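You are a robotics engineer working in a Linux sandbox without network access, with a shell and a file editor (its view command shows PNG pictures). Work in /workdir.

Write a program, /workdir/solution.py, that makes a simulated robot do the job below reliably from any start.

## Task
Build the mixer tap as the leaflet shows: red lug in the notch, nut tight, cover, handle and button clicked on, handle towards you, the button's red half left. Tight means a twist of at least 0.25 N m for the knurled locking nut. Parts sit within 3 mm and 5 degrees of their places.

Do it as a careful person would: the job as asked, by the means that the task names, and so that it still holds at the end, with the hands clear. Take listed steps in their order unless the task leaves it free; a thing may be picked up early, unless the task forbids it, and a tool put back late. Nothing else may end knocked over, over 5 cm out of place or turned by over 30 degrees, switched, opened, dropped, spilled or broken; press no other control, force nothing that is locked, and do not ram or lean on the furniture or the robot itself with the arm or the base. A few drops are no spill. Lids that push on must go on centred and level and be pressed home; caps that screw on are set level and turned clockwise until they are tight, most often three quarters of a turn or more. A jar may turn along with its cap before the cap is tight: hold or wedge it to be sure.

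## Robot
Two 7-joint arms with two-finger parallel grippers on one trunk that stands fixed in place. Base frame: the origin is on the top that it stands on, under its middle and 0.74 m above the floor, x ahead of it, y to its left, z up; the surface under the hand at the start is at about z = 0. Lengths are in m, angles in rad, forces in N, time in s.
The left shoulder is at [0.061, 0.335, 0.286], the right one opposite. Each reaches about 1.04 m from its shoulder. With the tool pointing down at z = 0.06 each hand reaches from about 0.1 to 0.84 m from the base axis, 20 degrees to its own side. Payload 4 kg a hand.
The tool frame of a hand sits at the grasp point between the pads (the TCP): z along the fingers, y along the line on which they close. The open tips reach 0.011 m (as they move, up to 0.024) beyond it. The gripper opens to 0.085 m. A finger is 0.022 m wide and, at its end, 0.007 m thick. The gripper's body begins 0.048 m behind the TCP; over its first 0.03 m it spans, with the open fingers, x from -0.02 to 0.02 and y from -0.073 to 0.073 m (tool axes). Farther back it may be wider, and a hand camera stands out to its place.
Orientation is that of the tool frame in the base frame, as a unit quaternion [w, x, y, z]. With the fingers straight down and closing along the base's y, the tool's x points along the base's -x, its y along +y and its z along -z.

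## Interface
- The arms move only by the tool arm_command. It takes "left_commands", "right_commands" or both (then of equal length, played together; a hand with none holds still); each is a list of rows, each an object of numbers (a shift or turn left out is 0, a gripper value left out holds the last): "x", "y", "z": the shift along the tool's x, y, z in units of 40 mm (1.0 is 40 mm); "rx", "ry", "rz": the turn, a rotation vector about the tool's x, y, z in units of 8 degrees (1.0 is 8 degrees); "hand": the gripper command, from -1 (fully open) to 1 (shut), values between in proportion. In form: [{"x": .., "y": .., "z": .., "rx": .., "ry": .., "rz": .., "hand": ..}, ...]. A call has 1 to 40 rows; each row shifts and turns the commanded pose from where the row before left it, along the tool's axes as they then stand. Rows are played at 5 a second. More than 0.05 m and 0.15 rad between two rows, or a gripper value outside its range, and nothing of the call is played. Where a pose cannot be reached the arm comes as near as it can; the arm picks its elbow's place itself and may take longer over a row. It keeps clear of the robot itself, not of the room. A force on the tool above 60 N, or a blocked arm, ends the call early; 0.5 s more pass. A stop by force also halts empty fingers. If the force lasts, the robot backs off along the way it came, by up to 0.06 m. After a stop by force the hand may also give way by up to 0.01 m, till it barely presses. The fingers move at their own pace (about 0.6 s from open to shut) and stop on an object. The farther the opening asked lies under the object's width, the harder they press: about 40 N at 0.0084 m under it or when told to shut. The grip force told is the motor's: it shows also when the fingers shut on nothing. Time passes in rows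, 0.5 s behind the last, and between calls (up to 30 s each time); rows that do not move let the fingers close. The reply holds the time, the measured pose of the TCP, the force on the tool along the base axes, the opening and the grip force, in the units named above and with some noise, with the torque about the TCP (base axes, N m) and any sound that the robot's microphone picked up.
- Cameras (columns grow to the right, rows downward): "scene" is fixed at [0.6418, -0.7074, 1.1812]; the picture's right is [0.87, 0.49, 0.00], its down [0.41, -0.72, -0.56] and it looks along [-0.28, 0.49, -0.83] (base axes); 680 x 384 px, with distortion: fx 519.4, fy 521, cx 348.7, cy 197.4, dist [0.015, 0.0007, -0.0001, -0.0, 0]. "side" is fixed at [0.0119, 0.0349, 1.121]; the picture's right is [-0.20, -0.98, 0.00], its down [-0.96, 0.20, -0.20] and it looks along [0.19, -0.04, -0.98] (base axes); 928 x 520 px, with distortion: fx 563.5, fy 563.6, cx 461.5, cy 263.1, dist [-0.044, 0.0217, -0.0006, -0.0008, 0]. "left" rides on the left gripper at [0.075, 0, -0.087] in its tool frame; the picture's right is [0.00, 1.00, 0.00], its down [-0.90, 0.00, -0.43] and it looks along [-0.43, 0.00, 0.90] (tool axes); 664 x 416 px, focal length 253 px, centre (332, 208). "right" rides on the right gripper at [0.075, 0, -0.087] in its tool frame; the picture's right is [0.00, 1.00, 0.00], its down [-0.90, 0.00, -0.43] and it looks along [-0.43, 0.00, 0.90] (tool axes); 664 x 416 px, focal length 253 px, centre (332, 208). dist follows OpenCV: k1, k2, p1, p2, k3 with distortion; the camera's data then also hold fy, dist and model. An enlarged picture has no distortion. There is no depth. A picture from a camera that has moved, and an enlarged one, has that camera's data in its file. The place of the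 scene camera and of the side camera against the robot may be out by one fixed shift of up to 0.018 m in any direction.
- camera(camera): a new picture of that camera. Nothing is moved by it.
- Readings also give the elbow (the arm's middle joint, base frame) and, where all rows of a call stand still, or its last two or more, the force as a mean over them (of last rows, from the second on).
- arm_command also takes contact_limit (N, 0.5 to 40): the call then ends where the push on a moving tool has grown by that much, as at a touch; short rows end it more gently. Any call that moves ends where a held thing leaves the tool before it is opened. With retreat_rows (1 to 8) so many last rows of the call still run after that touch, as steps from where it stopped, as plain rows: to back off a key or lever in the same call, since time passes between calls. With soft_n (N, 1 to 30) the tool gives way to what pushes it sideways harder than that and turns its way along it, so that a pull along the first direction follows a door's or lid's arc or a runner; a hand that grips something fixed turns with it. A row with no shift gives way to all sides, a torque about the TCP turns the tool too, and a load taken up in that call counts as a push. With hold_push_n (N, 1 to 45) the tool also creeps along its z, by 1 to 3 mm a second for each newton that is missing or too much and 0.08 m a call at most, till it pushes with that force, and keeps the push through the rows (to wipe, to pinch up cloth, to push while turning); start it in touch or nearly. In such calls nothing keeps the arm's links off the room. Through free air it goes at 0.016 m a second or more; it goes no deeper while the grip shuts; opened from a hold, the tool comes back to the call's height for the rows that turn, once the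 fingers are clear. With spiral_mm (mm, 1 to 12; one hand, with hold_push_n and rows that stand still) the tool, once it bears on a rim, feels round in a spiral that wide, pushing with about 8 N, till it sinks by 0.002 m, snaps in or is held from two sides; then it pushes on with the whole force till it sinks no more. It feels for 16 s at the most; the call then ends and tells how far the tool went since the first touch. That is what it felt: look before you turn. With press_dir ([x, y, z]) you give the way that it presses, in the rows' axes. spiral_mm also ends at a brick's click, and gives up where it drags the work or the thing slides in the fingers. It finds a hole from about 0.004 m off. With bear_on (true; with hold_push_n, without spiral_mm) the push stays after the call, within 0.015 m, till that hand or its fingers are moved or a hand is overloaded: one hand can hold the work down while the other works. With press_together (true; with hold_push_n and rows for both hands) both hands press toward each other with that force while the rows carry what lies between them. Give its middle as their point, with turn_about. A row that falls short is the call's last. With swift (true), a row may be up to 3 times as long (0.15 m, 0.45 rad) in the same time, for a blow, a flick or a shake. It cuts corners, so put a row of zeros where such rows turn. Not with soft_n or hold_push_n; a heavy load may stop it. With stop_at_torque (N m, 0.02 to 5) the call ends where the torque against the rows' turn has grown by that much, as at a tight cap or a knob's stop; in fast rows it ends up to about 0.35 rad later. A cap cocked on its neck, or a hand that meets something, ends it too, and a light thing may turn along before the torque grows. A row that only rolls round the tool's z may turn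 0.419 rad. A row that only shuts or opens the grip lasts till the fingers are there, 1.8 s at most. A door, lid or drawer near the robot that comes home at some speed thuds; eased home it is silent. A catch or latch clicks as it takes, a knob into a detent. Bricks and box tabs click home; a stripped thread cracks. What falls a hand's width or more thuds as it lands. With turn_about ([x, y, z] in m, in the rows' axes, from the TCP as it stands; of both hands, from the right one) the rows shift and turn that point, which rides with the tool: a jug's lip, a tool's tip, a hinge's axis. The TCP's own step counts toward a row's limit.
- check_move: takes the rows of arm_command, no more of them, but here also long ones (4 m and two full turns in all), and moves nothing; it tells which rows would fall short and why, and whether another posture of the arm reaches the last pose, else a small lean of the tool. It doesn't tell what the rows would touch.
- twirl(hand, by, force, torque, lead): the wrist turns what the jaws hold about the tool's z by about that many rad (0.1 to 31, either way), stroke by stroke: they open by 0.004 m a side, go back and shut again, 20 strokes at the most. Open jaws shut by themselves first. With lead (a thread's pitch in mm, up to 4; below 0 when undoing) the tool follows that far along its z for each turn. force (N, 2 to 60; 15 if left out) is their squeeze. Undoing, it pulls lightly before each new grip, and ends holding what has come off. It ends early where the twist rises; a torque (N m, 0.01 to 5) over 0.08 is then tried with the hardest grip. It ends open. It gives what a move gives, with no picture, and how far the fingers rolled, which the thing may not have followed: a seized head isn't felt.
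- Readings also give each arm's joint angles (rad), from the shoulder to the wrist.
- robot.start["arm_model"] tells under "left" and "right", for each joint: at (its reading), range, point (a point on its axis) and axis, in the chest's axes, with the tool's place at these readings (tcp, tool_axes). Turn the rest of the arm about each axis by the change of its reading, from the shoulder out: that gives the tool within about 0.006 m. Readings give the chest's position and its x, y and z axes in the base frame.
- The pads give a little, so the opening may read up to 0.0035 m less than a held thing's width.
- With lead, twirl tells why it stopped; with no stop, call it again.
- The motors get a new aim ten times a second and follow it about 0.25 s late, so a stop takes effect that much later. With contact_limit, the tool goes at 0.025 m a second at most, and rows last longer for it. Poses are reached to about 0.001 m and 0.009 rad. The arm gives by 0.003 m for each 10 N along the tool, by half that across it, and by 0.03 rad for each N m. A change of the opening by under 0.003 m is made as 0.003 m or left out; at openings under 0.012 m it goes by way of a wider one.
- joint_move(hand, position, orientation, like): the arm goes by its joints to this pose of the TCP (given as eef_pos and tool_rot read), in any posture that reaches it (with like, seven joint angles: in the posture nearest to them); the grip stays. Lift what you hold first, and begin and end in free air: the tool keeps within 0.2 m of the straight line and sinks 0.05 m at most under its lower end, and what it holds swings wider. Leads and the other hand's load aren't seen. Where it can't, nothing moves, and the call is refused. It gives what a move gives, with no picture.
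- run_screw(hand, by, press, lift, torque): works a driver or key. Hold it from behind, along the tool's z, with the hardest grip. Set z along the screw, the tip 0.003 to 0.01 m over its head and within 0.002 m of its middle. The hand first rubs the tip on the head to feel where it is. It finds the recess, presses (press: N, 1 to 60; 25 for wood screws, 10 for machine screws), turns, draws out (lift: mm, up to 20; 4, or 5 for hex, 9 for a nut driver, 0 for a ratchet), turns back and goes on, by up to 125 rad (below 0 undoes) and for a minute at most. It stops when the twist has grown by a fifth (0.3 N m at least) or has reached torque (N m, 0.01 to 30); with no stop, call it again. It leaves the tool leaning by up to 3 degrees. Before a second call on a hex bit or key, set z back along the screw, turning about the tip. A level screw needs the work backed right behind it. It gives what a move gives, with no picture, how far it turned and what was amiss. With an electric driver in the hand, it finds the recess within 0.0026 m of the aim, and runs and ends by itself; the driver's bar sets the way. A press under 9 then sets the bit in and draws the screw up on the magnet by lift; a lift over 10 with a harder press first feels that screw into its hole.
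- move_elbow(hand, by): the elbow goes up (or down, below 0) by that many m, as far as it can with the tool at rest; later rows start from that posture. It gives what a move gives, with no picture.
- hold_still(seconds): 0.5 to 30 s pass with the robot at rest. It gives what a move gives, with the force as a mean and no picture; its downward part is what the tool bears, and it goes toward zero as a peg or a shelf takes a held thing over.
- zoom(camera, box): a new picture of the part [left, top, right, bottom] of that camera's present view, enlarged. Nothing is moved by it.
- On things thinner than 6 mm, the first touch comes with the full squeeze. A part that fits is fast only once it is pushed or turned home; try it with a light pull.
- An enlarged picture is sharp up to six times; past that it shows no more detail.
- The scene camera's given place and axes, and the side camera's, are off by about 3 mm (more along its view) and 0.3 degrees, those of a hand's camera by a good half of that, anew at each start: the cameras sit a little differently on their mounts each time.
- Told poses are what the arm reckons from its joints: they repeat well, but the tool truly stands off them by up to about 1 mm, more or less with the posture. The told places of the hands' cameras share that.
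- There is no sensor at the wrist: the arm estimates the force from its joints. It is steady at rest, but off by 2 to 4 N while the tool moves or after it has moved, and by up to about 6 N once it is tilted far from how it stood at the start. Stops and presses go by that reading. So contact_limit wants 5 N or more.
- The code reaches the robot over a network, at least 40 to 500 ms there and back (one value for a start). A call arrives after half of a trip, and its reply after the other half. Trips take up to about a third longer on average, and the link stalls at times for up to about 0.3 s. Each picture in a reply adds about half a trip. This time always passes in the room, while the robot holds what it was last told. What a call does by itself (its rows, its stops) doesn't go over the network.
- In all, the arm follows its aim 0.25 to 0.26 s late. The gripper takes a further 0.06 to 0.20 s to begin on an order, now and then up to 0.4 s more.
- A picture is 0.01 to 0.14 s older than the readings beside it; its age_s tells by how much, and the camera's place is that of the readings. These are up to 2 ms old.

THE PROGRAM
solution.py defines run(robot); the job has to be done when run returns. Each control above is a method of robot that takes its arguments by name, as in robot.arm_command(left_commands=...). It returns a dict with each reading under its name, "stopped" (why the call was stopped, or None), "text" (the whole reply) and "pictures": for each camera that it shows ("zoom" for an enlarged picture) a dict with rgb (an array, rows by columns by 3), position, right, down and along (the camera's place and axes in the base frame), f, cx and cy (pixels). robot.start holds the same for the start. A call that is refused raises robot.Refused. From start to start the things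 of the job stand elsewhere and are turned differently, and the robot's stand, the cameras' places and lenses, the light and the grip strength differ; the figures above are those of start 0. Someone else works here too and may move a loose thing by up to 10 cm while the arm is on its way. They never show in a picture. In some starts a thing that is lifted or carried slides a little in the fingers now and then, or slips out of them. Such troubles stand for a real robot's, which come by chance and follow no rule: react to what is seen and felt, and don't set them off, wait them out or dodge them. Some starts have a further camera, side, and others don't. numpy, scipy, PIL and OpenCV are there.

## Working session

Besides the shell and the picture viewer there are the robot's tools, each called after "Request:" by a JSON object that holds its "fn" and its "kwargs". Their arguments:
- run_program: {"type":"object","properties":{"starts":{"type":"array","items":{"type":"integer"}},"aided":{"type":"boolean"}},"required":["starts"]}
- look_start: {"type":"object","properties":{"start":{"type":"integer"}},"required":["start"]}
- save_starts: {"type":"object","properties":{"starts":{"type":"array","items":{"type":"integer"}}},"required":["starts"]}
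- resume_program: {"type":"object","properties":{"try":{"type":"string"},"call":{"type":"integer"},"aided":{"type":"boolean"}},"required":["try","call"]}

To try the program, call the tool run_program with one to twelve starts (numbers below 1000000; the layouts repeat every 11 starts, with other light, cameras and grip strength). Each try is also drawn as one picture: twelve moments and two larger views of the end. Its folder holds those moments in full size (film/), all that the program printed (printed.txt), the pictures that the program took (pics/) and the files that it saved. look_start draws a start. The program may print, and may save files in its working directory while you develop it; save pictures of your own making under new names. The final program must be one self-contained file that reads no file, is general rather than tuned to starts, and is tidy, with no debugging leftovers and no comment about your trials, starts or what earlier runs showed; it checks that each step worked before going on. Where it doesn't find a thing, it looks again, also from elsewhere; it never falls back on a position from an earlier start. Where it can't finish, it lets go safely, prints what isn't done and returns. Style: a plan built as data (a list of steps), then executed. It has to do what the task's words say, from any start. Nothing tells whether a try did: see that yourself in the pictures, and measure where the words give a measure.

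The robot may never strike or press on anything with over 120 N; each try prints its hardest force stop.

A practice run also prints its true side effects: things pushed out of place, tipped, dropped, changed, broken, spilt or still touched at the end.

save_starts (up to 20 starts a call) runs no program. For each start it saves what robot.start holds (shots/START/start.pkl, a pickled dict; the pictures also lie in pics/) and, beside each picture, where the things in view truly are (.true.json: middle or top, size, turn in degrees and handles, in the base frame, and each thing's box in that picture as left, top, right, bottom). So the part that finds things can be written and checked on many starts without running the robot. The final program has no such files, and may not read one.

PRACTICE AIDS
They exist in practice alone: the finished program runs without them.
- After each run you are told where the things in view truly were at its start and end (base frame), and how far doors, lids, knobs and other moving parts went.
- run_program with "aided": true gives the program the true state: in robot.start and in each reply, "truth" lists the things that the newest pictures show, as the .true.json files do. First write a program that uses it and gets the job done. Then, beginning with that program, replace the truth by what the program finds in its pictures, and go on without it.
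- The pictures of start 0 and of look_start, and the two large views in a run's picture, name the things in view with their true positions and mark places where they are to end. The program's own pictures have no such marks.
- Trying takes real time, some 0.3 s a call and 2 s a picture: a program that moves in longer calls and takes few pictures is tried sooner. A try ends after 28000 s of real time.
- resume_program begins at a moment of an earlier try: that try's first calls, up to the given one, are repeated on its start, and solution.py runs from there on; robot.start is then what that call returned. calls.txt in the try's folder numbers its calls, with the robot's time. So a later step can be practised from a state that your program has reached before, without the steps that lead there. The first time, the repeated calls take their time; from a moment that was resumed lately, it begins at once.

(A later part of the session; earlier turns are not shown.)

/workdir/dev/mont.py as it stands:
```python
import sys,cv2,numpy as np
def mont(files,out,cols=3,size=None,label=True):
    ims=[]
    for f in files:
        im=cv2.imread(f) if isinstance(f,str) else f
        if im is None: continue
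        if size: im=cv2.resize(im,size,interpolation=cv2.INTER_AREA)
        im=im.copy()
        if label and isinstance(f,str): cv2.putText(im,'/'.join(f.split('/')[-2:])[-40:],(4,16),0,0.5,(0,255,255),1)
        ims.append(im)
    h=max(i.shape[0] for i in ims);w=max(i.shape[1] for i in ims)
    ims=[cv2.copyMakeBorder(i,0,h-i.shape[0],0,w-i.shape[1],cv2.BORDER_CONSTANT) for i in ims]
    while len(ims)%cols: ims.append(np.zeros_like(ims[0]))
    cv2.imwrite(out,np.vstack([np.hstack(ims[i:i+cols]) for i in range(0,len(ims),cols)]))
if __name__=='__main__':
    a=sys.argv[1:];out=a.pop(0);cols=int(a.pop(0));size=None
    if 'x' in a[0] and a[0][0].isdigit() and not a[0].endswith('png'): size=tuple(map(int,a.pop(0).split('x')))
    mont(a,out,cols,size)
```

```bash
cd /workdir && grep -n "FUMBLE\|!!\|===\|examine\|set down\|take " runs/079_start304/log.txt | cut -c1-200 | head -70; grep -n "" runs/079_start304/log.txt | sed -n 30,130p | cut -c1-200
```

```text
1:=== 0 tap body found (call 0, t 0, real 1)
3:  take right cost 1.39 yaw 180 lean 0 swivel -0.00
6:  take left cost 1.31 yaw 0 lean 0 swivel 0.00
8:  take left cost 0.39 yaw 180 lean 0 swivel 0.45
10:  take left cost 0.18 yaw 0 lean 0 swivel 0.00
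11:=== 1 tap body measured (call 41, t 60, real 113)
13:  take left cost 0.59 yaw 50 lean 0 swivel 0.00
28:  take right cost 0.10 yaw -160 lean 0 swivel -0.00
40:=== 2 all parts found (call 69, t 100, real 133)
41:=== 3 gasket on the body (call 69, t 100, real 133)
43:  take left cost 2.17 yaw 78 lean 24 swivel 0.00
57:!! FUMBLE gasket [ 16.  13. 134.] w 0.0
58:!! gasket on the body: fumbled
62:  take left cost 0.05 yaw 30 lean 0 swivel 0.00
66:  take left cost -1.17 yaw 140 lean 0 swivel 0.00
78:  examine 0.82 askew
82:  take right cost 1.06 yaw 174 lean 9 swivel -0.00
89:!! gasket on the body: the gasket isn't in the fingers
94:  take left cost 0.10 yaw 34 lean 0 swivel 0.00
97:  take left cost -1.13 yaw 125 lean 0 swivel 0.00
109:  examine 0.73 askew
113:  take right cost 0.95 yaw -145 lean 12 swivel -0.00
121:  set down at tilt 0 from 12
131:  take left cost 0.03 yaw 43 lean 0 swivel 0.00
135:  take right cost -0.80 yaw -145 lean 0 swivel -0.00
141:  examine 0.00 askew
145:  take left cost -0.92 yaw 35 lean 0 swivel 0.00
150:  examine 0.00 askew
153:  take left cost 0.15 yaw -137 lean 0 swivel 0.00
157:  take right cost -0.73 yaw -175 lean 0 swivel -0.00
162:  examine 0.00 askew
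164:  take left cost 0.95 yaw 80 lean 0 swivel 0.00
169:  examine 0.00 askew
174:  take left cost 0.36 yaw 180 lean 0 swivel 0.45
178:  take right cost -0.30 yaw -130 lean 0 swivel -0.00
183:  examine 0.00 askew
187:  take left cost 0.18 yaw 0 lean 0 swivel 0.00
190:  take left cost 1.69 yaw 110 lean 0 swivel 0.00
195:  examine 0.00 askew
198:  take left cost 0.16 yaw 0 lean 0 swivel 0.00
202:  take right cost 1.70 yaw -120 lean 0 swivel -0.00
207:  examine 0.00 askew
211:  take left cost 0.08 yaw 90 lean 0 swivel 0.00
214:  take left cost 1.53 yaw -120 lean 0 swivel 0.00
219:  examine 0.00 askew
222:  take left cost 0.10 yaw -90 lean 0 swivel 0.00
225:  take left cost -1.12 yaw 35 lean 0 swivel 0.00
230:  examine 0.00 askew
233:  take left cost 0.13 yaw 0 lean 0 swivel 0.00
237:  take right cost -0.29 yaw 170 lean 0 swivel -0.00
242:  examine 0.00 askew
245:  take right cost 0.49 yaw 180 lean 0 swivel -0.00
248:  take left cost 0.50 yaw 180 lean 0 swivel 0.45
251:  take right cost 11.61 yaw 150 lean 0 swivel -0.00
256:  examine 0.00 askew
260:  take right cost 0.14 yaw 90 lean 0 swivel -0.00
263:  take right cost -1.15 yaw 125 lean 0 swivel -0.00
268:  examine 0.00 askew
270:  take left cost 2.41 yaw -90 lean 0 swivel 0.00
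274:  take right cost 0.61 yaw 180 lean 0 swivel -0.00
277:  take right cost -0.84 yaw -145 lean 0 swivel -0.00
282:  examine 0.00 askew
285:  take right cost -0.90 yaw -130 lean 0 swivel -0.00
290:  examine 0.00 askew
293:  take right cost 1.06 yaw 0 lean 0 swivel -0.00
296:  take right cost -0.87 yaw 155 lean 0 swivel -0.00
301:  examine 0.00 askew
304:  take right cost 0.12 yaw 0 lean 0 swivel -0.00
308:  take left cost 0.17 yaw -90 lean 0 swivel 0.00
312:  take left cost 0.00 yaw 5 lean 0 swivel 0.00
30:    f006_sighted_tap q 0.73 xyz [179.66 104.13  -0.91] head 135.2 z [-0.  0.] | d [ 1.2  2.2 -0.9] 0.0deg
31:   #62 t94 r arm_c4  p[178.6 101.7 148.8] F[-0.6 -1.9 -0.3] w85.2 
32:    f007_sighted_tap q 0.82 xyz [179.55 103.99  -1.31] head 135.2 z [0. 0.] | d [-0.1 -0.1 -0.4] 0.0deg
33:   #64 t96 r arm_c7  p[178.4 102.  199.6] F[-1.7 -0.7  0.5] w85.2 
34:    f008_sighted_tap q 0.76 xyz [179.01 103.31  -1.41] head 135.2 z [-0.  0.] | d [-0.5 -0.7 -0.1] 0.0deg
35:   #66 t98 r arm_c7  p[178.4 102.2 149.6] F[-0.8 -0.7  1.9] w85.2 
36:    f009_sighted_tap q 0.78 xyz [179.26 102.51  -1.15] head 135.2 z [-0.  0.] | d [ 0.2 -0.8  0.3] 0.0deg
37:   #68 t100 r arm_c3  p[178.4 101.5 250.4] F[ 0.5 -2.   1. ] w85.2 
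38:    f010_sighted_tap q 0.75 xyz [179.15 102.44  -0.99] head 135.2 z [-0.  0.] | d [-0.1 -0.1  0.2] 0.0deg
39:  calib right [ 0.4  1.1 -0.5 -0.7 -0.  -0.1] xyz [179.93 103.13  -0.22] head 135.2 z [0. 0.]
40:=== 2 all parts found (call 69, t 100, real 133)
41:=== 3 gasket on the body (call 69, t 100, real 133)
42:   #71 t106 l joint0  p[432.1 333.9 289.9] F[ 0.6 -1.1  1.1] w85.2 
43:  take left cost 2.17 yaw 78 lean 24 swivel 0.00
44:   #73 t107 l arm_c1 [0.61] p[432.  333.9 289.9] F[ 0.5 -1.   1.1] w16.8 
45:   #74 t109 l arm_c6  p[432.2 333.5 103.9] F[-0.8  0.6  1.6] w16.8 
46:    f011_lying_gasket q 0.00 xyz [403.19 293.74  -0.06] head -117.0 z [0. 0.] | d [  1.8 -13.3   0.1] 0.0deg
47:    f012_lying_gasket q 0.85 xyz [406.99 307.02  14.3 ] head 63.0 z [-0.  0.] | d [ 5.6 -0.   0.4] 180.0deg
48:   #76 t110 l arm_c4  p[432.2 308.4  48.3] F[0.  0.1 1.8] w16.8 
49:    f013_still_gasket q 0.71 d [-0.3 -0.1 -0.1]
50:   #78 t112 l arm_c6 {'contact_limit': 6} p[431.9 306.7  40.6] F[ 0.  -0.2  3.1] w16.8 stopped in row 6 (left hand): TOUCH
51:   #79 t114 l arm_c1 [1.0] p[432.  306.7  40.7] F[ 0.3 -0.3  3.5] w6.0 
52:   #80 t115 l arm_c5  p[432.3 306.4  75.9] F[-1.1 -0.1 -1. ] w6.0 
53:   #81 t116 r arm_c2  p[178.2 101.5 290.5] F[-0.1 -1.3  0. ] w85.2 
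54:   #82 t119 r joint0  p[ 100.  -103.6  370.7] F[-1.4  0.1  1.9] w85.2 
55:   #84 t123 l arm_c16 [0.66] p[203.7  91.3 160.8] F[ 0.7 -0.3  0.9] w14.8 heard: thud
56:   #85 t124 l arm_c1 [1.0] p[204.1  91.3 160.8] F[ 0.7 -0.3  1. ] w0.0 
57:!! FUMBLE gasket [ 16.  13. 134.] w 0.0
58:!! gasket on the body: fumbled
59:   #86 t125 l arm_c1 [0.61] p[204.1  91.3 160.8] F[ 0.7 -0.5  1. ] w16.8 
60:   #87 t127 l arm_c6  p[204.4  91.1 290.2] F[-0.5  0.1  0.1] w16.8 
61:   #89 t130 l joint0  p[196.6 115.1 360.1] F[-0.6 -0.1 -0.1] w16.8 
62:  take left cost 0.05 yaw 30 lean 0 swivel 0.00
63:   #91 t131 l arm_c1 [-1.0] p[197.2 115.3 359.8] F[ 0.1 -1.3 -0.9] w85.2 
64:  odd spots [[313.0, 217.0], [107.0, 454.0]]
65:   #100 t157 l joint0  p[327.2 222.  290. ] F[ 0.  -1.3  0.6] w85.2 
66:  take left cost -1.17 yaw 140 lean 0 swivel 0.00
67:   #102 t159 l arm_c6  p[326.9 222.1  99.5] F[-0.1  0.9  1.3] w85.2 
68:   #104 t162 l arm_c13  p[326.7 221.8 100. ] F[ 0.2 -0.9  0.2] w85.2 
69:   #106 t166 l arm_c13  p[326.6 221.8  99.5] F[-1.1  0.5  0.9] w85.2 
70:    f014_tumbled_gasket q 0.82 spot [327. 222.  -0.] xyz [326. 219.  12.] tilt 24 79s
71:  supported True
72:    f015_lying_gasket q 0.19 xyz [326.84 218.93  -0.11] head -169.4 z [-0.  0.] | d [ 0.7 -0.2 -0.1] 0.0deg
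73:    f016_lying_gasket q 0.15 xyz [326.9  215.9   -0.08] head -169.4 z [-0. -0.] | d [ 0.7 -3.3 -0.1] 0.0deg
74:    f017_lying_gasket q 0.25 xyz [327.3  218.04   0.02] head -169.4 z [-0. -0.] | d [ 1.2 -1.1  0. ] 0.0deg
75:    f018_lying_gasket q 0.00 xyz [326.16 218.4   14.  ] head 91.6 z [ 0. -0.] | d [ 0.  -0.8 -0. ] 99.0deg
76:    f019_lying_gasket q 0.00 xyz [322.42 219.68  14.03] head -118.4 z [0. 0.] | d [-3.7  0.5  0. ] 51.0deg
77:    f020_lying_gasket q 0.12 xyz [325.18 220.29  13.87] head 91.6 z [-0. -0.] | d [-1.   1.1 -0.1] 99.0deg
78:  examine 0.82 askew
79:   #108 t198 l arm_c8  p[326.4 222.  289.4] F[1.3 1.  0.4] w85.2 
80:   #109 t205 l joint0  p[-24.6 182.4 369.8] F[ 0.7  0.6 -0.4] w85.2 
81:   #111 t209 r joint0  p[306.4 247.4 290.1] F[-1.2 -0.5  0.6] w85.2 
82:  take right cost 1.06 yaw 174 lean 9 swivel -0.00
83:   #113 t210 r arm_c1 [0.61] p[306.5 247.6 289.7] F[-0.7 -1.3 -0.3] w16.8 
84:   #114 t212 r arm_c6  p[307.2 247.8 100.4] F[ 1.4 -0.3  0.7] w16.8 
85:   #115 t213 r arm_c2  p[310.5 247.   74.9] F[ 0.5 -1.9  1.3] w16.8 
86:   #116 t216 r arm_c11 {'contact_limit': 6} p[317.7 244.8  34.3] F[0.2 0.  1.9] w16.8 
87:   #117 t217 r arm_c4 {'contact_limit': 6} p[317.9 246.3  31.1] F[-0.3  1.1  6.8] w16.8 
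88:   #118 t218 r arm_c1 [1.0] p[317.8 245.   29.8] F[ 0.  -2.4  5.5] w0.0 
89:!! gasket on the body: the gasket isn't in the fingers
90:   #119 t220 r arm_c1 [0.61] p[317.9 245.2  30.3] F[ 0.6 -0.7  1.5] w16.8 
91:   #120 t223 r arm_c11  p[316.9 244.3 290.1] F[ 0.8 -0.9  0.4] w16.8 
92:   #121 t228 r joint0  p[ -55.3 -131.4  369.7] F[-0.4 -1.6 -0.3] w16.8 
93:   #123 t233 l joint0  p[326.2 219.  359.5] F[ 0.5 -1.3 -0.6] w85.2 
94:  take left cost 0.10 yaw 34 lean 0 swivel 0.00
95:  odd spots [[319.0, 218.0], [101.0, 450.0]]
96:   #133 t260 l joint0  p[365.9 215.7 289.7] F[0.4 0.9 0.9] w85.2 
97:  take left cost -1.13 yaw 125 lean 0 swivel 0.00
98:   #135 t262 l arm_c6  p[365.1 215.5  99.7] F[ 0.6 -0.2  0. ] w85.2 
99:   #137 t265 l arm_c13  p[366.  215.5 100.2] F[0.  0.6 0.3] w85.2 
100:   #139 t268 l arm_c13  p[365.7 215.7 100.3] F[-1.   0.6  0.1] w85.2 
101:    f021_tumbled_gasket q 0.83 spot [316. 216.  -0.] xyz [317. 215.   6.] tilt 12 67s
102:  supported True
103:    f022_lying_gasket q 0.20 xyz [318.67 211.12  -0.09] head -175.1 z [-0.  0.] | d [ 1.7 -3.5 -0.1] 0.0deg
104:    f023_lying_gasket q 0.41 xyz [315.8  214.63   0.  ] head -175.1 z [-0. -0.] | d [-1.2 -0.   0. ] 0.0deg
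105:    f024_lying_gasket q 0.62 xyz [316.29 213.9    0.14] head -175.1 z [-0.  0.] | d [-0.7 -0.7  0.1] 0.0deg
106:    f025_lying_gasket q 0.00 xyz [317.12 213.11  13.98] head 154.9 z [-0.  0.] | d [ 0.1 -1.5 -0. ] 30.0deg
107:    f026_lying_gasket q 0.00 xyz [318.05 216.42  13.99] head -136.1 z [-0.  0.] | d [ 1.1  1.8 -0. ] 39.0deg
108:    f027_lying_gasket q 0.00 xyz [315.65 217.19  14.04] head -124.1 z [0. 0.] | d [-1.3  2.6  0. ] 51.0deg
109:  examine 0.73 askew
110:   #141 t300 l arm_c8  p[366.1 216.1 289.6] F[-0.7 -1.7  0.3] w85.2 
111:   #142 t305 l joint0  p[190.1 439.8 370.3] F[-0.1 -0.6 -0.4] w85.2 
112:   #144 t309 r joint0  p[284.3 239.4 290. ] F[-0.2 -1.6  0.1] w16.8 
113:  take right cost 0.95 yaw -145 lean 12 swivel -0.00
114:   #146 t310 r arm_c1 [0.61] p[284.1 239.4 290.4] F[ 0.1 -1.4 -0.3] w16.8 
115:   #147 t312 r arm_c6  p[283.8 239.9  95.6] F[-0.1  0.5 -0.4] w16.8 
116:   #148 t312 r arm_c2  p[289.3 238.4  70.9] F[1.  1.4 0.9] w16.8 
117:   #149 t315 r arm_c11 {'contact_limit': 6} p[297.6 236.4  30. ] F[-1.6 -1.   0.7] w16.8 
118:   #150 t317 r arm_c4 {'contact_limit': 6} p[296.8 237.6  26.8] F[-2.9 -2.6  5.6] w16.8 
119:   #151 t318 r arm_c1 [1.0] p[297.5 238.5  26.8] F[-2.4 -1.1  6.6] w5.2 
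120:   #152 t319 r arm_c5  p[297.1 236.6  58.1] F[-0.7 -0.8  0.1] w4.8 
121:  set down at tilt 0 from 12
122:   #154 t323 r arm_c17  p[242.7 266.5 125.9] F[ 1.1 -1.7  1.4] w4.8 
123:  carried, tcp z 0.126 yaw -150 lean 0
124:   #155 t325 r arm_c4  p[243.3 267.4  51.2] F[-0.1 -0.8  0. ] w4.8 
125:   #156 t327 r arm_c14 {'contact_limit': 6} p[243.3 268.1  37.7] F[-0.1 -0.8  2.1] w4.8 stopped in row 10 (right hand): TOUCH
126:   #157 t328 r arm_c1 [0.61] p[243.3 267.8  39.2] F[ 0.  -0.3  3.8] w16.8 
127:   #158 t330 r arm_c5  p[243.5 267.4  87.8] F[-0.6 -0.3 -0.9] w16.8 
128:   #159 t332 r arm_c9  p[242.2 266.8 289.6] F[-1.5 -0.2 -2. ] w16.8 
129:   #160 t336 r joint0  p[111.9 -35.7 369.8] F[ 0.6  0.  -0.4] w16.8 
130:   #162 t338 l joint0  p[256.9 241.7 360.2] F[-0.1  1.3 -0.3] w85.2 
```

```bash
cd /workdir && ls runs/079_start304 | tr '\n' ' ' | cut -c1-3000; echo; python3 dev/mont.py my/m.png 2 runs/079_start304/f014_tumbled_gasket.jpg runs/079_start304/f021_tumbled_gasket.jpg runs/079_start304/f028*.jpg runs/079_start304/f029*.jpg; ls runs/079_start301 | tail -30 | tr '\n' ' '
```

```text
calls.txt f001_sighted_tap.jpg f001_sighted_tap.pkl f002_sighted_tap.jpg f002_sighted_tap.pkl f003_sighted_tap.jpg f003_sighted_tap.pkl f004_sighted_tap.jpg f004_sighted_tap.pkl f005_sighted_tap.jpg f005_sighted_tap.pkl f006_sighted_tap.jpg f006_sighted_tap.pkl f007_sighted_tap.jpg f007_sighted_tap.pkl f008_sighted_tap.jpg f008_sighted_tap.pkl f009_sighted_tap.jpg f009_sighted_tap.pkl f010_sighted_tap.jpg f010_sighted_tap.pkl f011_lying_gasket.jpg f011_lying_gasket.pkl f012_lying_gasket.jpg f012_lying_gasket.pkl f013_still_gasket.jpg f014_tumbled_gasket.jpg f014_tumbled_gasket.pkl f015_lying_gasket.jpg f015_lying_gasket.pkl f016_lying_gasket.jpg f016_lying_gasket.pkl f017_lying_gasket.jpg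 f017_lying_gasket.pkl f018_lying_gasket.jpg f018_lying_gasket.pkl f019_lying_gasket.jpg f019_lying_gasket.pkl f020_lying_gasket.jpg f020_lying_gasket.pkl f021_tumbled_gasket.jpg f021_tumbled_gasket.pkl f022_lying_gasket.jpg f022_lying_gasket.pkl f023_lying_gasket.jpg f023_lying_gasket.pkl f024_lying_gasket.jpg f024_lying_gasket.pkl f025_lying_gasket.jpg f025_lying_gasket.pkl f026_lying_gasket.jpg f026_lying_gasket.pkl f027_lying_gasket.jpg f027_lying_gasket.pkl f028_tumbled_gasket.jpg f028_tumbled_gasket.pkl f029_tumbled_gasket.jpg f029_tumbled_gasket.pkl f030_tumbled_gasket.jpg f030_tumbled_gasket.pkl f031_tumbled_gasket.jpg f031_tumbled_gasket.pkl f032_tumbled_gasket.jpg f032_tumbled_gasket.pkl f033_tumbled_gasket.jpg f033_tumbled_gasket.pkl f034_tumbled_gasket.jpg f034_tumbled_gasket.pkl f035_tumbled_gasket.jpg f035_tumbled_gasket.pkl f036_tumbled_gasket.jpg f036_tumbled_gasket.pkl f037_tumbled_gasket.jpg f037_tumbled_gasket.pkl f038_tumbled_gasket.jpg f038_tumbled_gasket.pkl f039_tumbled_gasket.jpg f039_tumbled_gasket.pkl f040_tumbled_gasket.jpg f040_tumbled_gasket.pkl f041_tumbled_gasket.jpg f041_tumbled_gasket.pkl f042_tumbled_gasket.jpg f042_tumbled_gasket.pkl f043_tumbled_gasket.jpg f043_tumbled_gasket.pkl f044_tumbled_gasket.jpg f044_tumbled_gasket.pkl f045_tumbled_gasket.jpg f045_tumbled_gasket.pkl f046_tumbled_gasket.jpg f046_tumbled_gasket.pkl f047_tumbled_gasket.jpg f047_tumbled_gasket.pkl f048_tumbled_gasket.jpg f048_tumbled_gasket.pkl f049_tumbled_gasket.jpg f049_tumbled_gasket.pkl film film.png log.txt mosaic131.jpg mosaic170.jpg mosaic203.jpg mosaic235.jpg mosaic257.jpg mosaic277.jpg mosaic299.jpg mosaic319.jpg mosaic339.jpg mosaic361.jpg mosaic371.jpg mosaic392.jpg mosaic411.jpg mosaic422.jpg mosaic452.jpg mosaic472.jpg mosaic483.jpg mosaic528.jpg mosaic570.jpg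 mosaic590.jpg mosaic98.jpg pics printed.txt solution.py state0.pkl state1.pkl state16.pkl state2.pkl state3.pkl 

f047_lying_spout.jpg f047_lying_spout.pkl f048_lying_spout.jpg f048_lying_spout.pkl f049_lying_spout.jpg f049_lying_spout.pkl f050_lying_spout.jpg f050_lying_spout.pkl f051_lying_spout.jpg f051_lying_spout.pkl f052_lying_spout.jpg f052_lying_spout.pkl film film.png log.txt mosaic148.jpg mosaic188.jpg mosaic250.jpg pics printed.txt solution.py state0.pkl state1.pkl state16.pkl state2.pkl state3.pkl state4.pkl state5.pkl state6.pkl state7.pkl 
```

View /workdir/my/m.png

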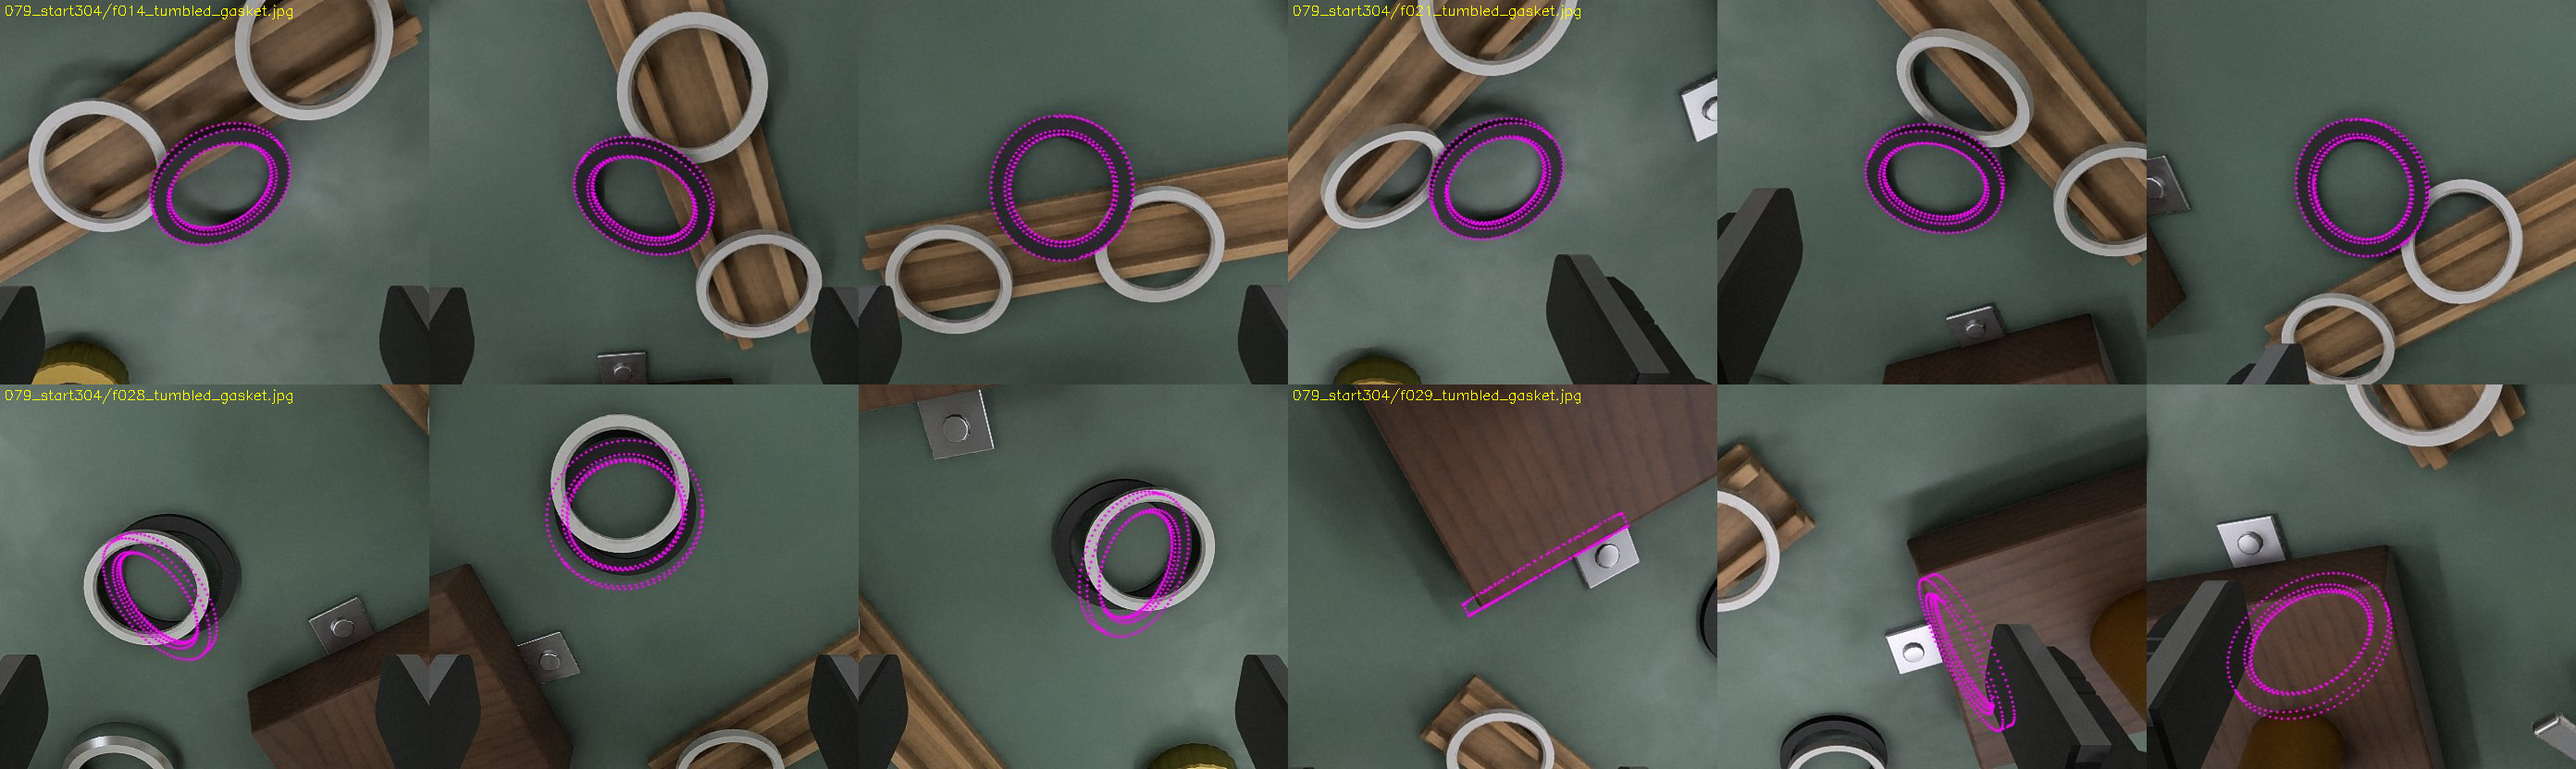

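```bash
cd /workdir && cat src/70_scout.py src/75_seeker.py
```

```text
# ---------------------------------------------------------------- knowing where things are

STATIONS = (((0.25, -0.14), 180), ((0.25, -0.14), 0), ((0.27, 0.26), 180), ((0.27, 0.26), 0))
MORE_STATIONS = (((0.2, 0.45), 0), ((0.12, 0.17), 0), ((0.12, -0.17), 0), ((0.25, -0.45), 0), ((0.25, 0.05), 90),
                 ((0.25, 0.05), -90), ((0.42, 0.45), 180), ((0.42, -0.35), 180), ((0.38, 0.05), 180),
                 ((0.0, 0.17), 90), ((0.0, -0.17), -90), ((0.1, 0.55), -90), ((0.1, -0.55), 90))
STATION_HEIGHT = 0.36


@dataclass(frozen=True, eq=False)
class Seat:
    """Where a part goes: the heights of its underside (mm) as it meets the tap and when home, and its turn."""
    kind: Kind
    meets: float
    home: float
    turn: float = 0
    press: float = 45       # the opening of the fingers when their tips press it down

    def on(self, tap):
        return raised(tap @ turned(self.turn * DEG), self.home * MM)


@dataclass(eq=False)
class Part:
    """What is known of one part."""
    seat: Seat
    kind: Kind
    pose: np.ndarray = None         # None while it is held or lost
    last_place: np.ndarray = None
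    mounted: bool = False
    clicked: bool = False
    covered: bool = False           # by the parts above it
    askew: bool = False             # it lies in none of the ways that KINDS describes
    misfits: int = 0

    @property
    def name(self):
        return self.kind.name

    def lose(self, place):
        self.pose, self.last_place, self.mounted, self.askew = None, place, False, False

    def pillars(self):
        if self.pose is None:
            return np.zeros((0, 8))
        ends = carried(self.pose, [(0, 0, 0), (0, 0, self.kind.height * MM)])
        radius = self.kind.radius * MM + np.linalg.norm(np.diff(ends[:, :2], axis=0)) / 2
        return np.vstack([pillar(ends.mean(0), radius, *np.sort(ends[:, 2])),
                          pillars_of(carried_balls(self.pose, self.kind.limb_balls))])


class Scout(Mover):
    """Finds the tap and the parts."""

    def __init__(self, robot, seats):
        super().__init__(robot)
        self.parts, self.tap = {seat: Part(seat, seat.kind) for seat in seats}, None
        self.woodwork, self.brackets = [], []
        self.failures = []      # tool poses at which a grip didn't get the part

    def loose(self):
        return [part for part in self.parts.values() if not part.mounted]

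    def unseen(self):
        return [part for part in self.loose() if part.pose is None]

    def things(self, but=None, stack=True):
        """The tap's body and the parts; without the stack, only the limbs of what is mounted."""
        with_body = stack and self.tap is not None
        body = [pillar(self.tap[:3, 3], BODY.radius * MM, 0, BODY.height * MM)] if with_body else []
        return np.vstack(body + [part.pillars()[int(part.mounted and not stack):]
                                 for part in self.parts.values() if part is not but])

    def pillars(self, but=None, stack=True):
        return np.vstack([self.frame_parts, *self.woodwork, *self.brackets, self.things(but, stack)])

    def stack_height(self):
        tops = [part.seat.home + part.kind.height for part in self.parts.values() if part.mounted]
        return max([BODY.height, *tops]) * MM

    def look_down(self, place, yaw):
        """A view from above at a station, by whichever arm gets there best."""
        dx, dy, turn = grid((0, -0.04, 0.04), (0, -0.04, 0.04), np.array([0, -15, 15, -40, 40]) * DEG)
        poses = hands_down(np.column_stack([place[0] + dx, place[1] + dy, np.full(len(dx), STATION_HEIGHT)]),
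                           yaw * DEG + turn)[:, None]
        hand, bias = hand_balls(FULL_OPENING), 10 * np.hypot(dx, dy) + 2 * np.abs(turn)
        arm = self.take(route for arm in self.arms
                        for route in routes(arm, poses, hand, self.frame_parts, self.room, bias)).arm
        if arm.opening < FULL_OPENING - 5 * MM:
            arm.set_opening(FULL_OPENING)
        wide = arm.picture()
        self.room.add(wide)
        return View.from_above([wide] + arm.tiles())

    def scour(self, stations):
        """Yields the view from each station that can be reached, once the loose parts that show have been noted."""
        found = [Sighting(part.kind, part.pose, 0.55, part.pose[:3, 3] + UP)
                 for part in self.loose() if part.pose is not None]
        for station in stations:
            try:
                view = self.look_down(*station)
            except Setback:
                continue
            names = [part.name for part in self.loose()] + [BODY.name] * (self.tap is None)
            found += [each for each in sightings(view, names) if not self.through_tap(each)]
            self.note(agreed(found, names), view)
            yield view

    def through_tap(self, sighting):
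        return (self.tap is not None and sighting.kind is not BODY
                and sighting.miss(carried(self.tap, bar((0, 0, 0.06), (0, 0, 0.12)))) < 15 * MM)

    def note(self, seen, view):
        """Gives each sighting to the tap, or to the nearest loose part of its sort."""
        waiting = self.loose()
        for sighting in seen:
            if sighting.kind is BODY:
                self.tap = self.squared(sighting.pose, view)
                continue
            part = min((part for part in waiting if part.name == sighting.kind.name),
                       key=lambda part: 0.04 if part.pose is None else apart(part.pose, sighting.pose)[0])
            part.askew &= sighting.pose is part.pose
            part.kind, part.pose = sighting.kind, sighting.pose
            waiting.remove(part)

    @staticmethod
    def squared(pose, view):
        """The tap's frame, its x square to the long side of its block."""
        guesses = [pose @ turned(angle * DEG) for angle in range(0, 180, 2)]
        block, _ = refine([view], BLOCK, scan(view, BLOCK, guesses, 5 * MM), (2 * MM, 2 * MM, MM, 1e-4, 1e-4, 0.05))
        return frame(pose[:3, 3] * [1, 1, 0], spin(2, heading(block)))

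    def survey(self):
        """Looks from the first stations, and from more of them while the tap or a part hasn't shown."""
        for count, _ in enumerate(self.scour(STATIONS + MORE_STATIONS), 1):
            self.note_fixtures()
            if count >= len(STATIONS) and self.tap is not None and not self.unseen():
                return
        if self.tap is None:
            raise Missing(f"not found: {BODY.name}")
        for part in self.unseen():
            part.lose(self.tap[:3, 3])

    def note_fixtures(self):
        """The rest under the thin rings, the tap's block, and the brackets that hold it."""
        self.woodwork = [pillar(part.pose[:3, 3], 3 * MM, 0, height, heading(part.pose), (0.042, width))
                         for part in self.loose() if part.kind.rise == REST_HEIGHT
                         for height, width in ((0.012, 0.013), (0.006, 0.018))]
        if self.tap is not None:
            self.woodwork.append(pillar(self.tap[:3, 3], 3 * MM, 0, 0.03, heading(self.tap), (0.052, 0.072)))
            self.brackets = [pillar(place, 3 * MM, 0, 0.005, heading(self.tap), (0.009, 0.009))
                             for place in carried(self.tap, [(0, -0.085, 0), (0, 0.085, 0)])]
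        self.room.leave_out(self.pillars())

    def measure_body(self):
        """Finds the body's axis for each arm, and turns the tap's x to its front: the side of the notch."""
        fits = [fit for arm in self.arms for fit in self.calibrate(arm)]
        likeness = [np.mean([view.likeness(NOTCH, body @ turned(side)) for view, body in fits]) for side in (0, np.pi)]
        if max(likeness) < 0.05:
            raise Setback("the notch isn't clear to see")
        for arm in self.arms:
            arm.tap = arm.tap @ turned(np.pi * np.argmax(likeness))
        self.tap = halfway(*(arm.tap for arm in self.arms))

    def calibrate(self, arm):
        """Learns from views of the body how the camera sits and where the arm finds the tap; returns their fits."""
        tour = ((0, CARRY_HEIGHT), (0, 0.15), (55, 0.2), (110, 0.15), (110, 0.25))
        poses = np.array([[hands_down(self.tap[:3, 3] + UP * height, yaw + turn * DEG) for turn, height in tour]
                          for yaw in YAWS])
        route = self.take(routes(arm, poses, hand_balls(FULL_OPENING), self.pillars(), self.room))
        arm.mount, body, fits = np.zeros(6), self.tap, []
        for pose in route.poses:
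            arm.move(pose)
            view = arm.zoom(carried(body, BODY.top)[0], 0.036)
            body, quality = sighted(view, BODY, body, 10 * MM)
            if quality > 0.35:
                fits.append((view, body))
        if len(fits) < 4:
            raise Setback("the rim of the tap body isn't clear to see")
        cameras = np.array([view.pose for view, _ in fits])
        rims = np.array([carried(np.linalg.solve(view.pose, body), BODY.top)[0] for view, body in fits])

        def misfit(guess):
            errors = (carried(cameras @ twist(guess[:6]), rims[:, None])[:, 0] - guess[6:]) / (0.002 * rims[:, 2:])
            return np.hstack([errors.ravel(), guess[:3] / (2 * MM), guess[3:6] / 0.003, (guess[8] - BODY.top[2]) / MM])

        fit = least_squares(misfit, np.append(np.zeros(6), self.tap[:3, 3] + BODY.top), x_scale=MM, loss="soft_l1")
        arm.mount, arm.tap = fit.x[:6], frame(fit.x[6:] - BODY.top, self.tap[:3, :3])
        return fits

    def look_closely(self, arm, part):
        """Renews the part's pose from a close picture; tells whether it lies as it was thought to."""
        before, lay = part.pose, part.kind
        view = arm.zoom(carried(before, lay.top)[0], 0.1 if lay.limb else (lay.radius + 22) * MM)
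        flat = before @ np.linalg.inv(lay.stance)
        best = max((lying(view, kind, flat @ kind.stance, 14 * MM) for kind in KINDS if kind.name == lay.name),
                   key=lambda each: each.score)
        if best.score < 0.3:
            part.lose(before[:3, 3])
            return False
        part.kind, part.pose = best.kind, best.pose
        if not lay.marks and abs(wrapped(heading(best.pose) - heading(before))) > np.pi / 2:
            part.pose = part.pose @ turned(np.pi)
        distance, angle = apart(before, part.pose)
        return best.kind is lay and distance < 16 * MM and angle < 14 * DEG

    @staticmethod
    def still_there(arm, part):
        view = arm.zoom(carried(part.pose, part.kind.top)[0], (part.kind.radius + 22) * MM)
        return refine([view], part.kind.outline, part.pose, (MM, MM, MM, 0.01, 0.01, 0.01))[1] > 0.25

    def stand_over(self, tips, opening, bias=0.0, yaws=YAWS, aside=np.zeros(3)):
        """Sets a hand upright on the tap's axis, or aside from it, with its finger tips at this height."""
        choices = []
        for arm in self.arms:
            tools = hands_down(arm.tap[:3, 3] + aside + UP * (tips + tip_reach(opening)), yaws)
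            choices += routes(arm, np.stack([at_least(tools, CARRY_HEIGHT), tools], axis=1), hand_balls(opening),
                              self.pillars(stack=False), self.room, bias + 0.5 * (arm is not self.worker))
        route = self.take(choices)
        route.arm.set_opening(opening)
        route.arm.move(raised(route.poses[1], 0.02))
        route.arm.settle(route.poses[1])
        return route.arm

    def inspect(self, part, from_elsewhere=False):
        """Finds a part on the tap; returns how far it stands above its seat (mm) and is turned from it (degrees)."""
        seat, arm = part.seat, self.worker
        above = (self.stack_height() if part.covered else max(seat.home + seat.kind.height, BODY.height) * MM) + 0.05
        travel = (seat.meets - seat.home) * MM
        self.rise(arm, above)
        if arm.opening < 50 * MM:
            arm.set_opening(FULL_OPENING)
        for view_number in range(3):
            fresh = (view_number or from_elsewhere) * (np.abs(wrapped(YAWS - heading(arm.aim))) < 1)
            if fresh.any() or part.covered:
                along_limb = part.covered * np.abs(np.cos(YAWS - heading(self.tap)))
                arm = self.stand_over(above, FULL_OPENING, 3 * (fresh + along_limb))
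            expected = seat.on(arm.tap)
            view = arm.zoom(carried(raised(expected, 0.6 * travel), seat.kind.top)[0], 0.09 if seat.kind.limb else 0.05)
            pose, quality = (swivelled(view, seat.kind, expected) if part.covered
                             else seated(view, seat.kind, expected, travel + 8 * MM))
            if quality > seat.kind.sure:
                part.kind, part.pose, part.mounted = seat.kind, pose, True
                twisted = wrapped(heading(pose) - heading(expected)) if seat.kind.marks else 0
                return (pose[2, 3] - expected[2, 3]) / MM, twisted / DEG
        part.lose(self.tap[:3, 3])
        raise Setback(f"the {part.name} isn't to be seen on the tap")


# ---------------------------------------------------------------- finding a part that was lost

MOST_LOOKS = 24
CLEAR_FIT, FAINT_FIT = 0.58, 0.4
WIDE_BERTH = np.array([0, 0, 0, 1, 1, 0, 0, 0]) * 10 * MM       # added to a pillar


@dataclass
class Find:
    """How a part was seen to lie, and how clearly."""
    score: float = 0
    kind: Kind = None
    pose: np.ndarray = None
    askew: bool = True


class Seeker(Scout):
    """Finds a part again that was moved or dropped, whichever way it lies now."""

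    def find_parts(self):
        while self.unseen():
            self.find_again(self.unseen()[0])

    def find_again(self, part):
        """Looks on till the part is seen clearly; the longer it has looked, the fainter a fit will do."""
        best, eyes = Find(), []
        for count, spot in enumerate(islice(self.likely_spots(part), MOST_LOOKS)):
            with suppress(Setback):
                best = max(best, self.examine(part.seat.kind, spot, eyes), key=attrgetter("score"))
            if best.score > max(CLEAR_FIT - 0.008 * count, FAINT_FIT):
                break
        if best.score < FAINT_FIT:
            raise Missing(f"not found: {part.name}")
        part.kind, part.pose, part.askew = best.kind, best.pose, best.askew
        self.room.leave_out(self.pillars())

    def likely_spots(self, part):
        """Goes from station to station and yields the spots that are worth a close look, none more than twice."""
        place, given = part.last_place[:2], []
        towards = np.arctan2(place[1], place[0]) / DEG
        others = sorted(STATIONS + MORE_STATIONS, key=lambda station: np.linalg.norm(station[0] - place))
        over_tap = np.linalg.norm(place - self.tap[:2, 3]) < 0.06
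        on_tap = [self.tap[:3, 3] + UP * (self.stack_height() - 0.035)] * int(over_tap)
        for view in self.scour([(place, towards), (place, towards + 180), *others]):
            upright, part.pose = [] if part.pose is None else [part.pose[:3, 3] * [1, 1, 0]], None
            for spot in upright + self.odd_spots(view, part) + on_tap:
                if sum(np.linalg.norm(spot - other) < SPOT_REACH for other in given) < 2:
                    given.append(spot)
                    yield spot

    def odd_spots(self, view, part, count=2):
        """Places where a view from above shows edges and the part's colour, and nothing is known to stand."""
        small = view.shrunk(1 / 3)
        edged = cv2.dilate(np.linalg.norm(small.directions, axis=-1), np.ones((3, 3))) > 0.8
        pixels = np.argwhere(edged & (SOLIDS[part.name].colour(small.rgb) > 0.5))
        sights = balls([small.on_level(pixels[:, ::-1], height) for height in np.arange(0.003, 0.4, 0.012)], 0)
        known = np.vstack([self.frame_parts, *self.brackets, self.things(),
                           *(pillars_of(arm.all_balls(arm.joints)) for arm in self.arms)])
        new = (self.room.gaps(sights) > 0).all(0)
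        new[new] = (gaps(sights[:, new], known) > 4 * MM).all(0)
        marked, spots = np.zeros(edged.shape), []
        distances = np.linalg.norm((sights[0, new, :3] - part.last_place)[:, :2], axis=1)
        marked[tuple(pixels[new].T)] = 0.15 / np.hypot(0.15, distances)
        spread = np.hypot(part.kind.radius, part.kind.height / 2) / 3
        for _ in range(count):
            _, area, _, pixel = cv2.minMaxLoc(cv2.GaussianBlur(marked, (0, 0), spread) * 2 * np.pi * spread ** 2)
            if area > spread:
                spots.append(small.on_level(pixel, 0.02) * [1, 1, 0])
            cv2.circle(marked, pixel, int(1.5 * spread), 0, -1)
        return spots

    def look_round(self, spot, radius, earlier_eyes):
        """Close views of the spot from three sides, if possible from other places than the earlier ones."""
        asides = np.vstack([(0, 0, 0), circle(0.05, count=4), circle(0.1, count=6)])
        height, yaw, turn, side = grid((0.1, 0.14, 0.19), YAWS, np.array([100, 60, 30]) * DEG, range(len(asides)))
        places = spot + asides[side] + UP * height[:, None]
        lifts, turns, halts = np.outer((0.1, 0.05, *[0] * 9), UP), np.append((0, 0), np.linspace(0, 2, 9)), [2, 6, 10]
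        poses = hands_down(places[:, None] + lifts, yaw[:, None] + np.outer(turn, turns))
        poses[:, 0] = at_least(poses[:, 0], CARRY_HEIGHT)
        eyes = (poses[:, halts] @ CAMERA)[..., :3, 3]
        hidden = (gaps(balls(np.linspace(spot + UP * 0.05, eyes, 12), 5 * MM), self.things()) < 0).any(0)
        stale = gaps(balls(eyes, 0), pillars_of(balls(np.reshape(earlier_eyes, (-1, 3)), 0.03))) < 0
        bias = 8 * height - 1.5 * turn + 10 * np.linalg.norm(asides[side], axis=1) + (hidden + 0.4 * stale).sum(-1)
        route = self.take(route for arm in self.arms for route in routes(
            arm, poses, hand_balls(FULL_OPENING), self.pillars() + WIDE_BERTH, self.room,
            bias + 0.3 * (arm is not self.worker)))
        if route.arm.opening < FULL_OPENING - 5 * MM:
            route.arm.set_opening(FULL_OPENING)
        for pose in route.poses[halts]:
            route.arm.move(pose)
            yield route.arm.zoom(spot + UP * 0.02, radius)

    def supported(self, kind, pose):
        """Tells whether a part in this pose would lie in known space, and on the table or on some known thing."""
        corners = carried(pose, SOLIDS[kind.name].corners)
        nearest = min(corners[:, 2].min(), gaps(balls(corners, 0), np.vstack([self.things(), *self.woodwork])).min())
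        return nearest < 8 * MM and self.room.gaps(balls(carried(pose, kind.top / 2), 0))[0] > 0

    def examine(self, kind, spot, eyes):
        """Fits a part that lies on the spot or up to some 35 mm above it; adds the camera's places to eyes."""
        views = list(self.look_round(spot, 0.105 if kind.limb else kind.radius * MM + 0.045, eyes))
        eyes += [view.eye for view in views]
        tube = np.append(self.tap[:2, 3], [min(self.stack_height(), BODY.height * MM), 0.022])
        pose, quality = tumbled(views, kind, spot, spot[2] + np.arange(3) * 0.014, tube, self.things())
        if quality < FAINT_FIT or not self.supported(kind, pose):
            return Find()
        if any(apart(pose, failure)[0] < 0.045 for failure in self.failures):
            quality = max(quality - 0.1, FAINT_FIT)
        flat = frame(pose[:3, 3] * [1, 1, 0], spin(2, heading(pose)))
        usual = max((lying(view, lay, flat @ lay.stance, 3 * MM)
                     for lay in KINDS if lay.name == kind.name for view in views), key=attrgetter("score"))
        alike = apart(usual.pose, pose)[0] < 4 * MM and usual.pose[:3, 2] @ pose[:3, 2] > np.cos(8 * DEG)
        if alike and usual.score > 0.3:
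            return Find(max(quality, usual.score), usual.kind, usual.pose, askew=False)
        return Find(quality, kind, pose)
```

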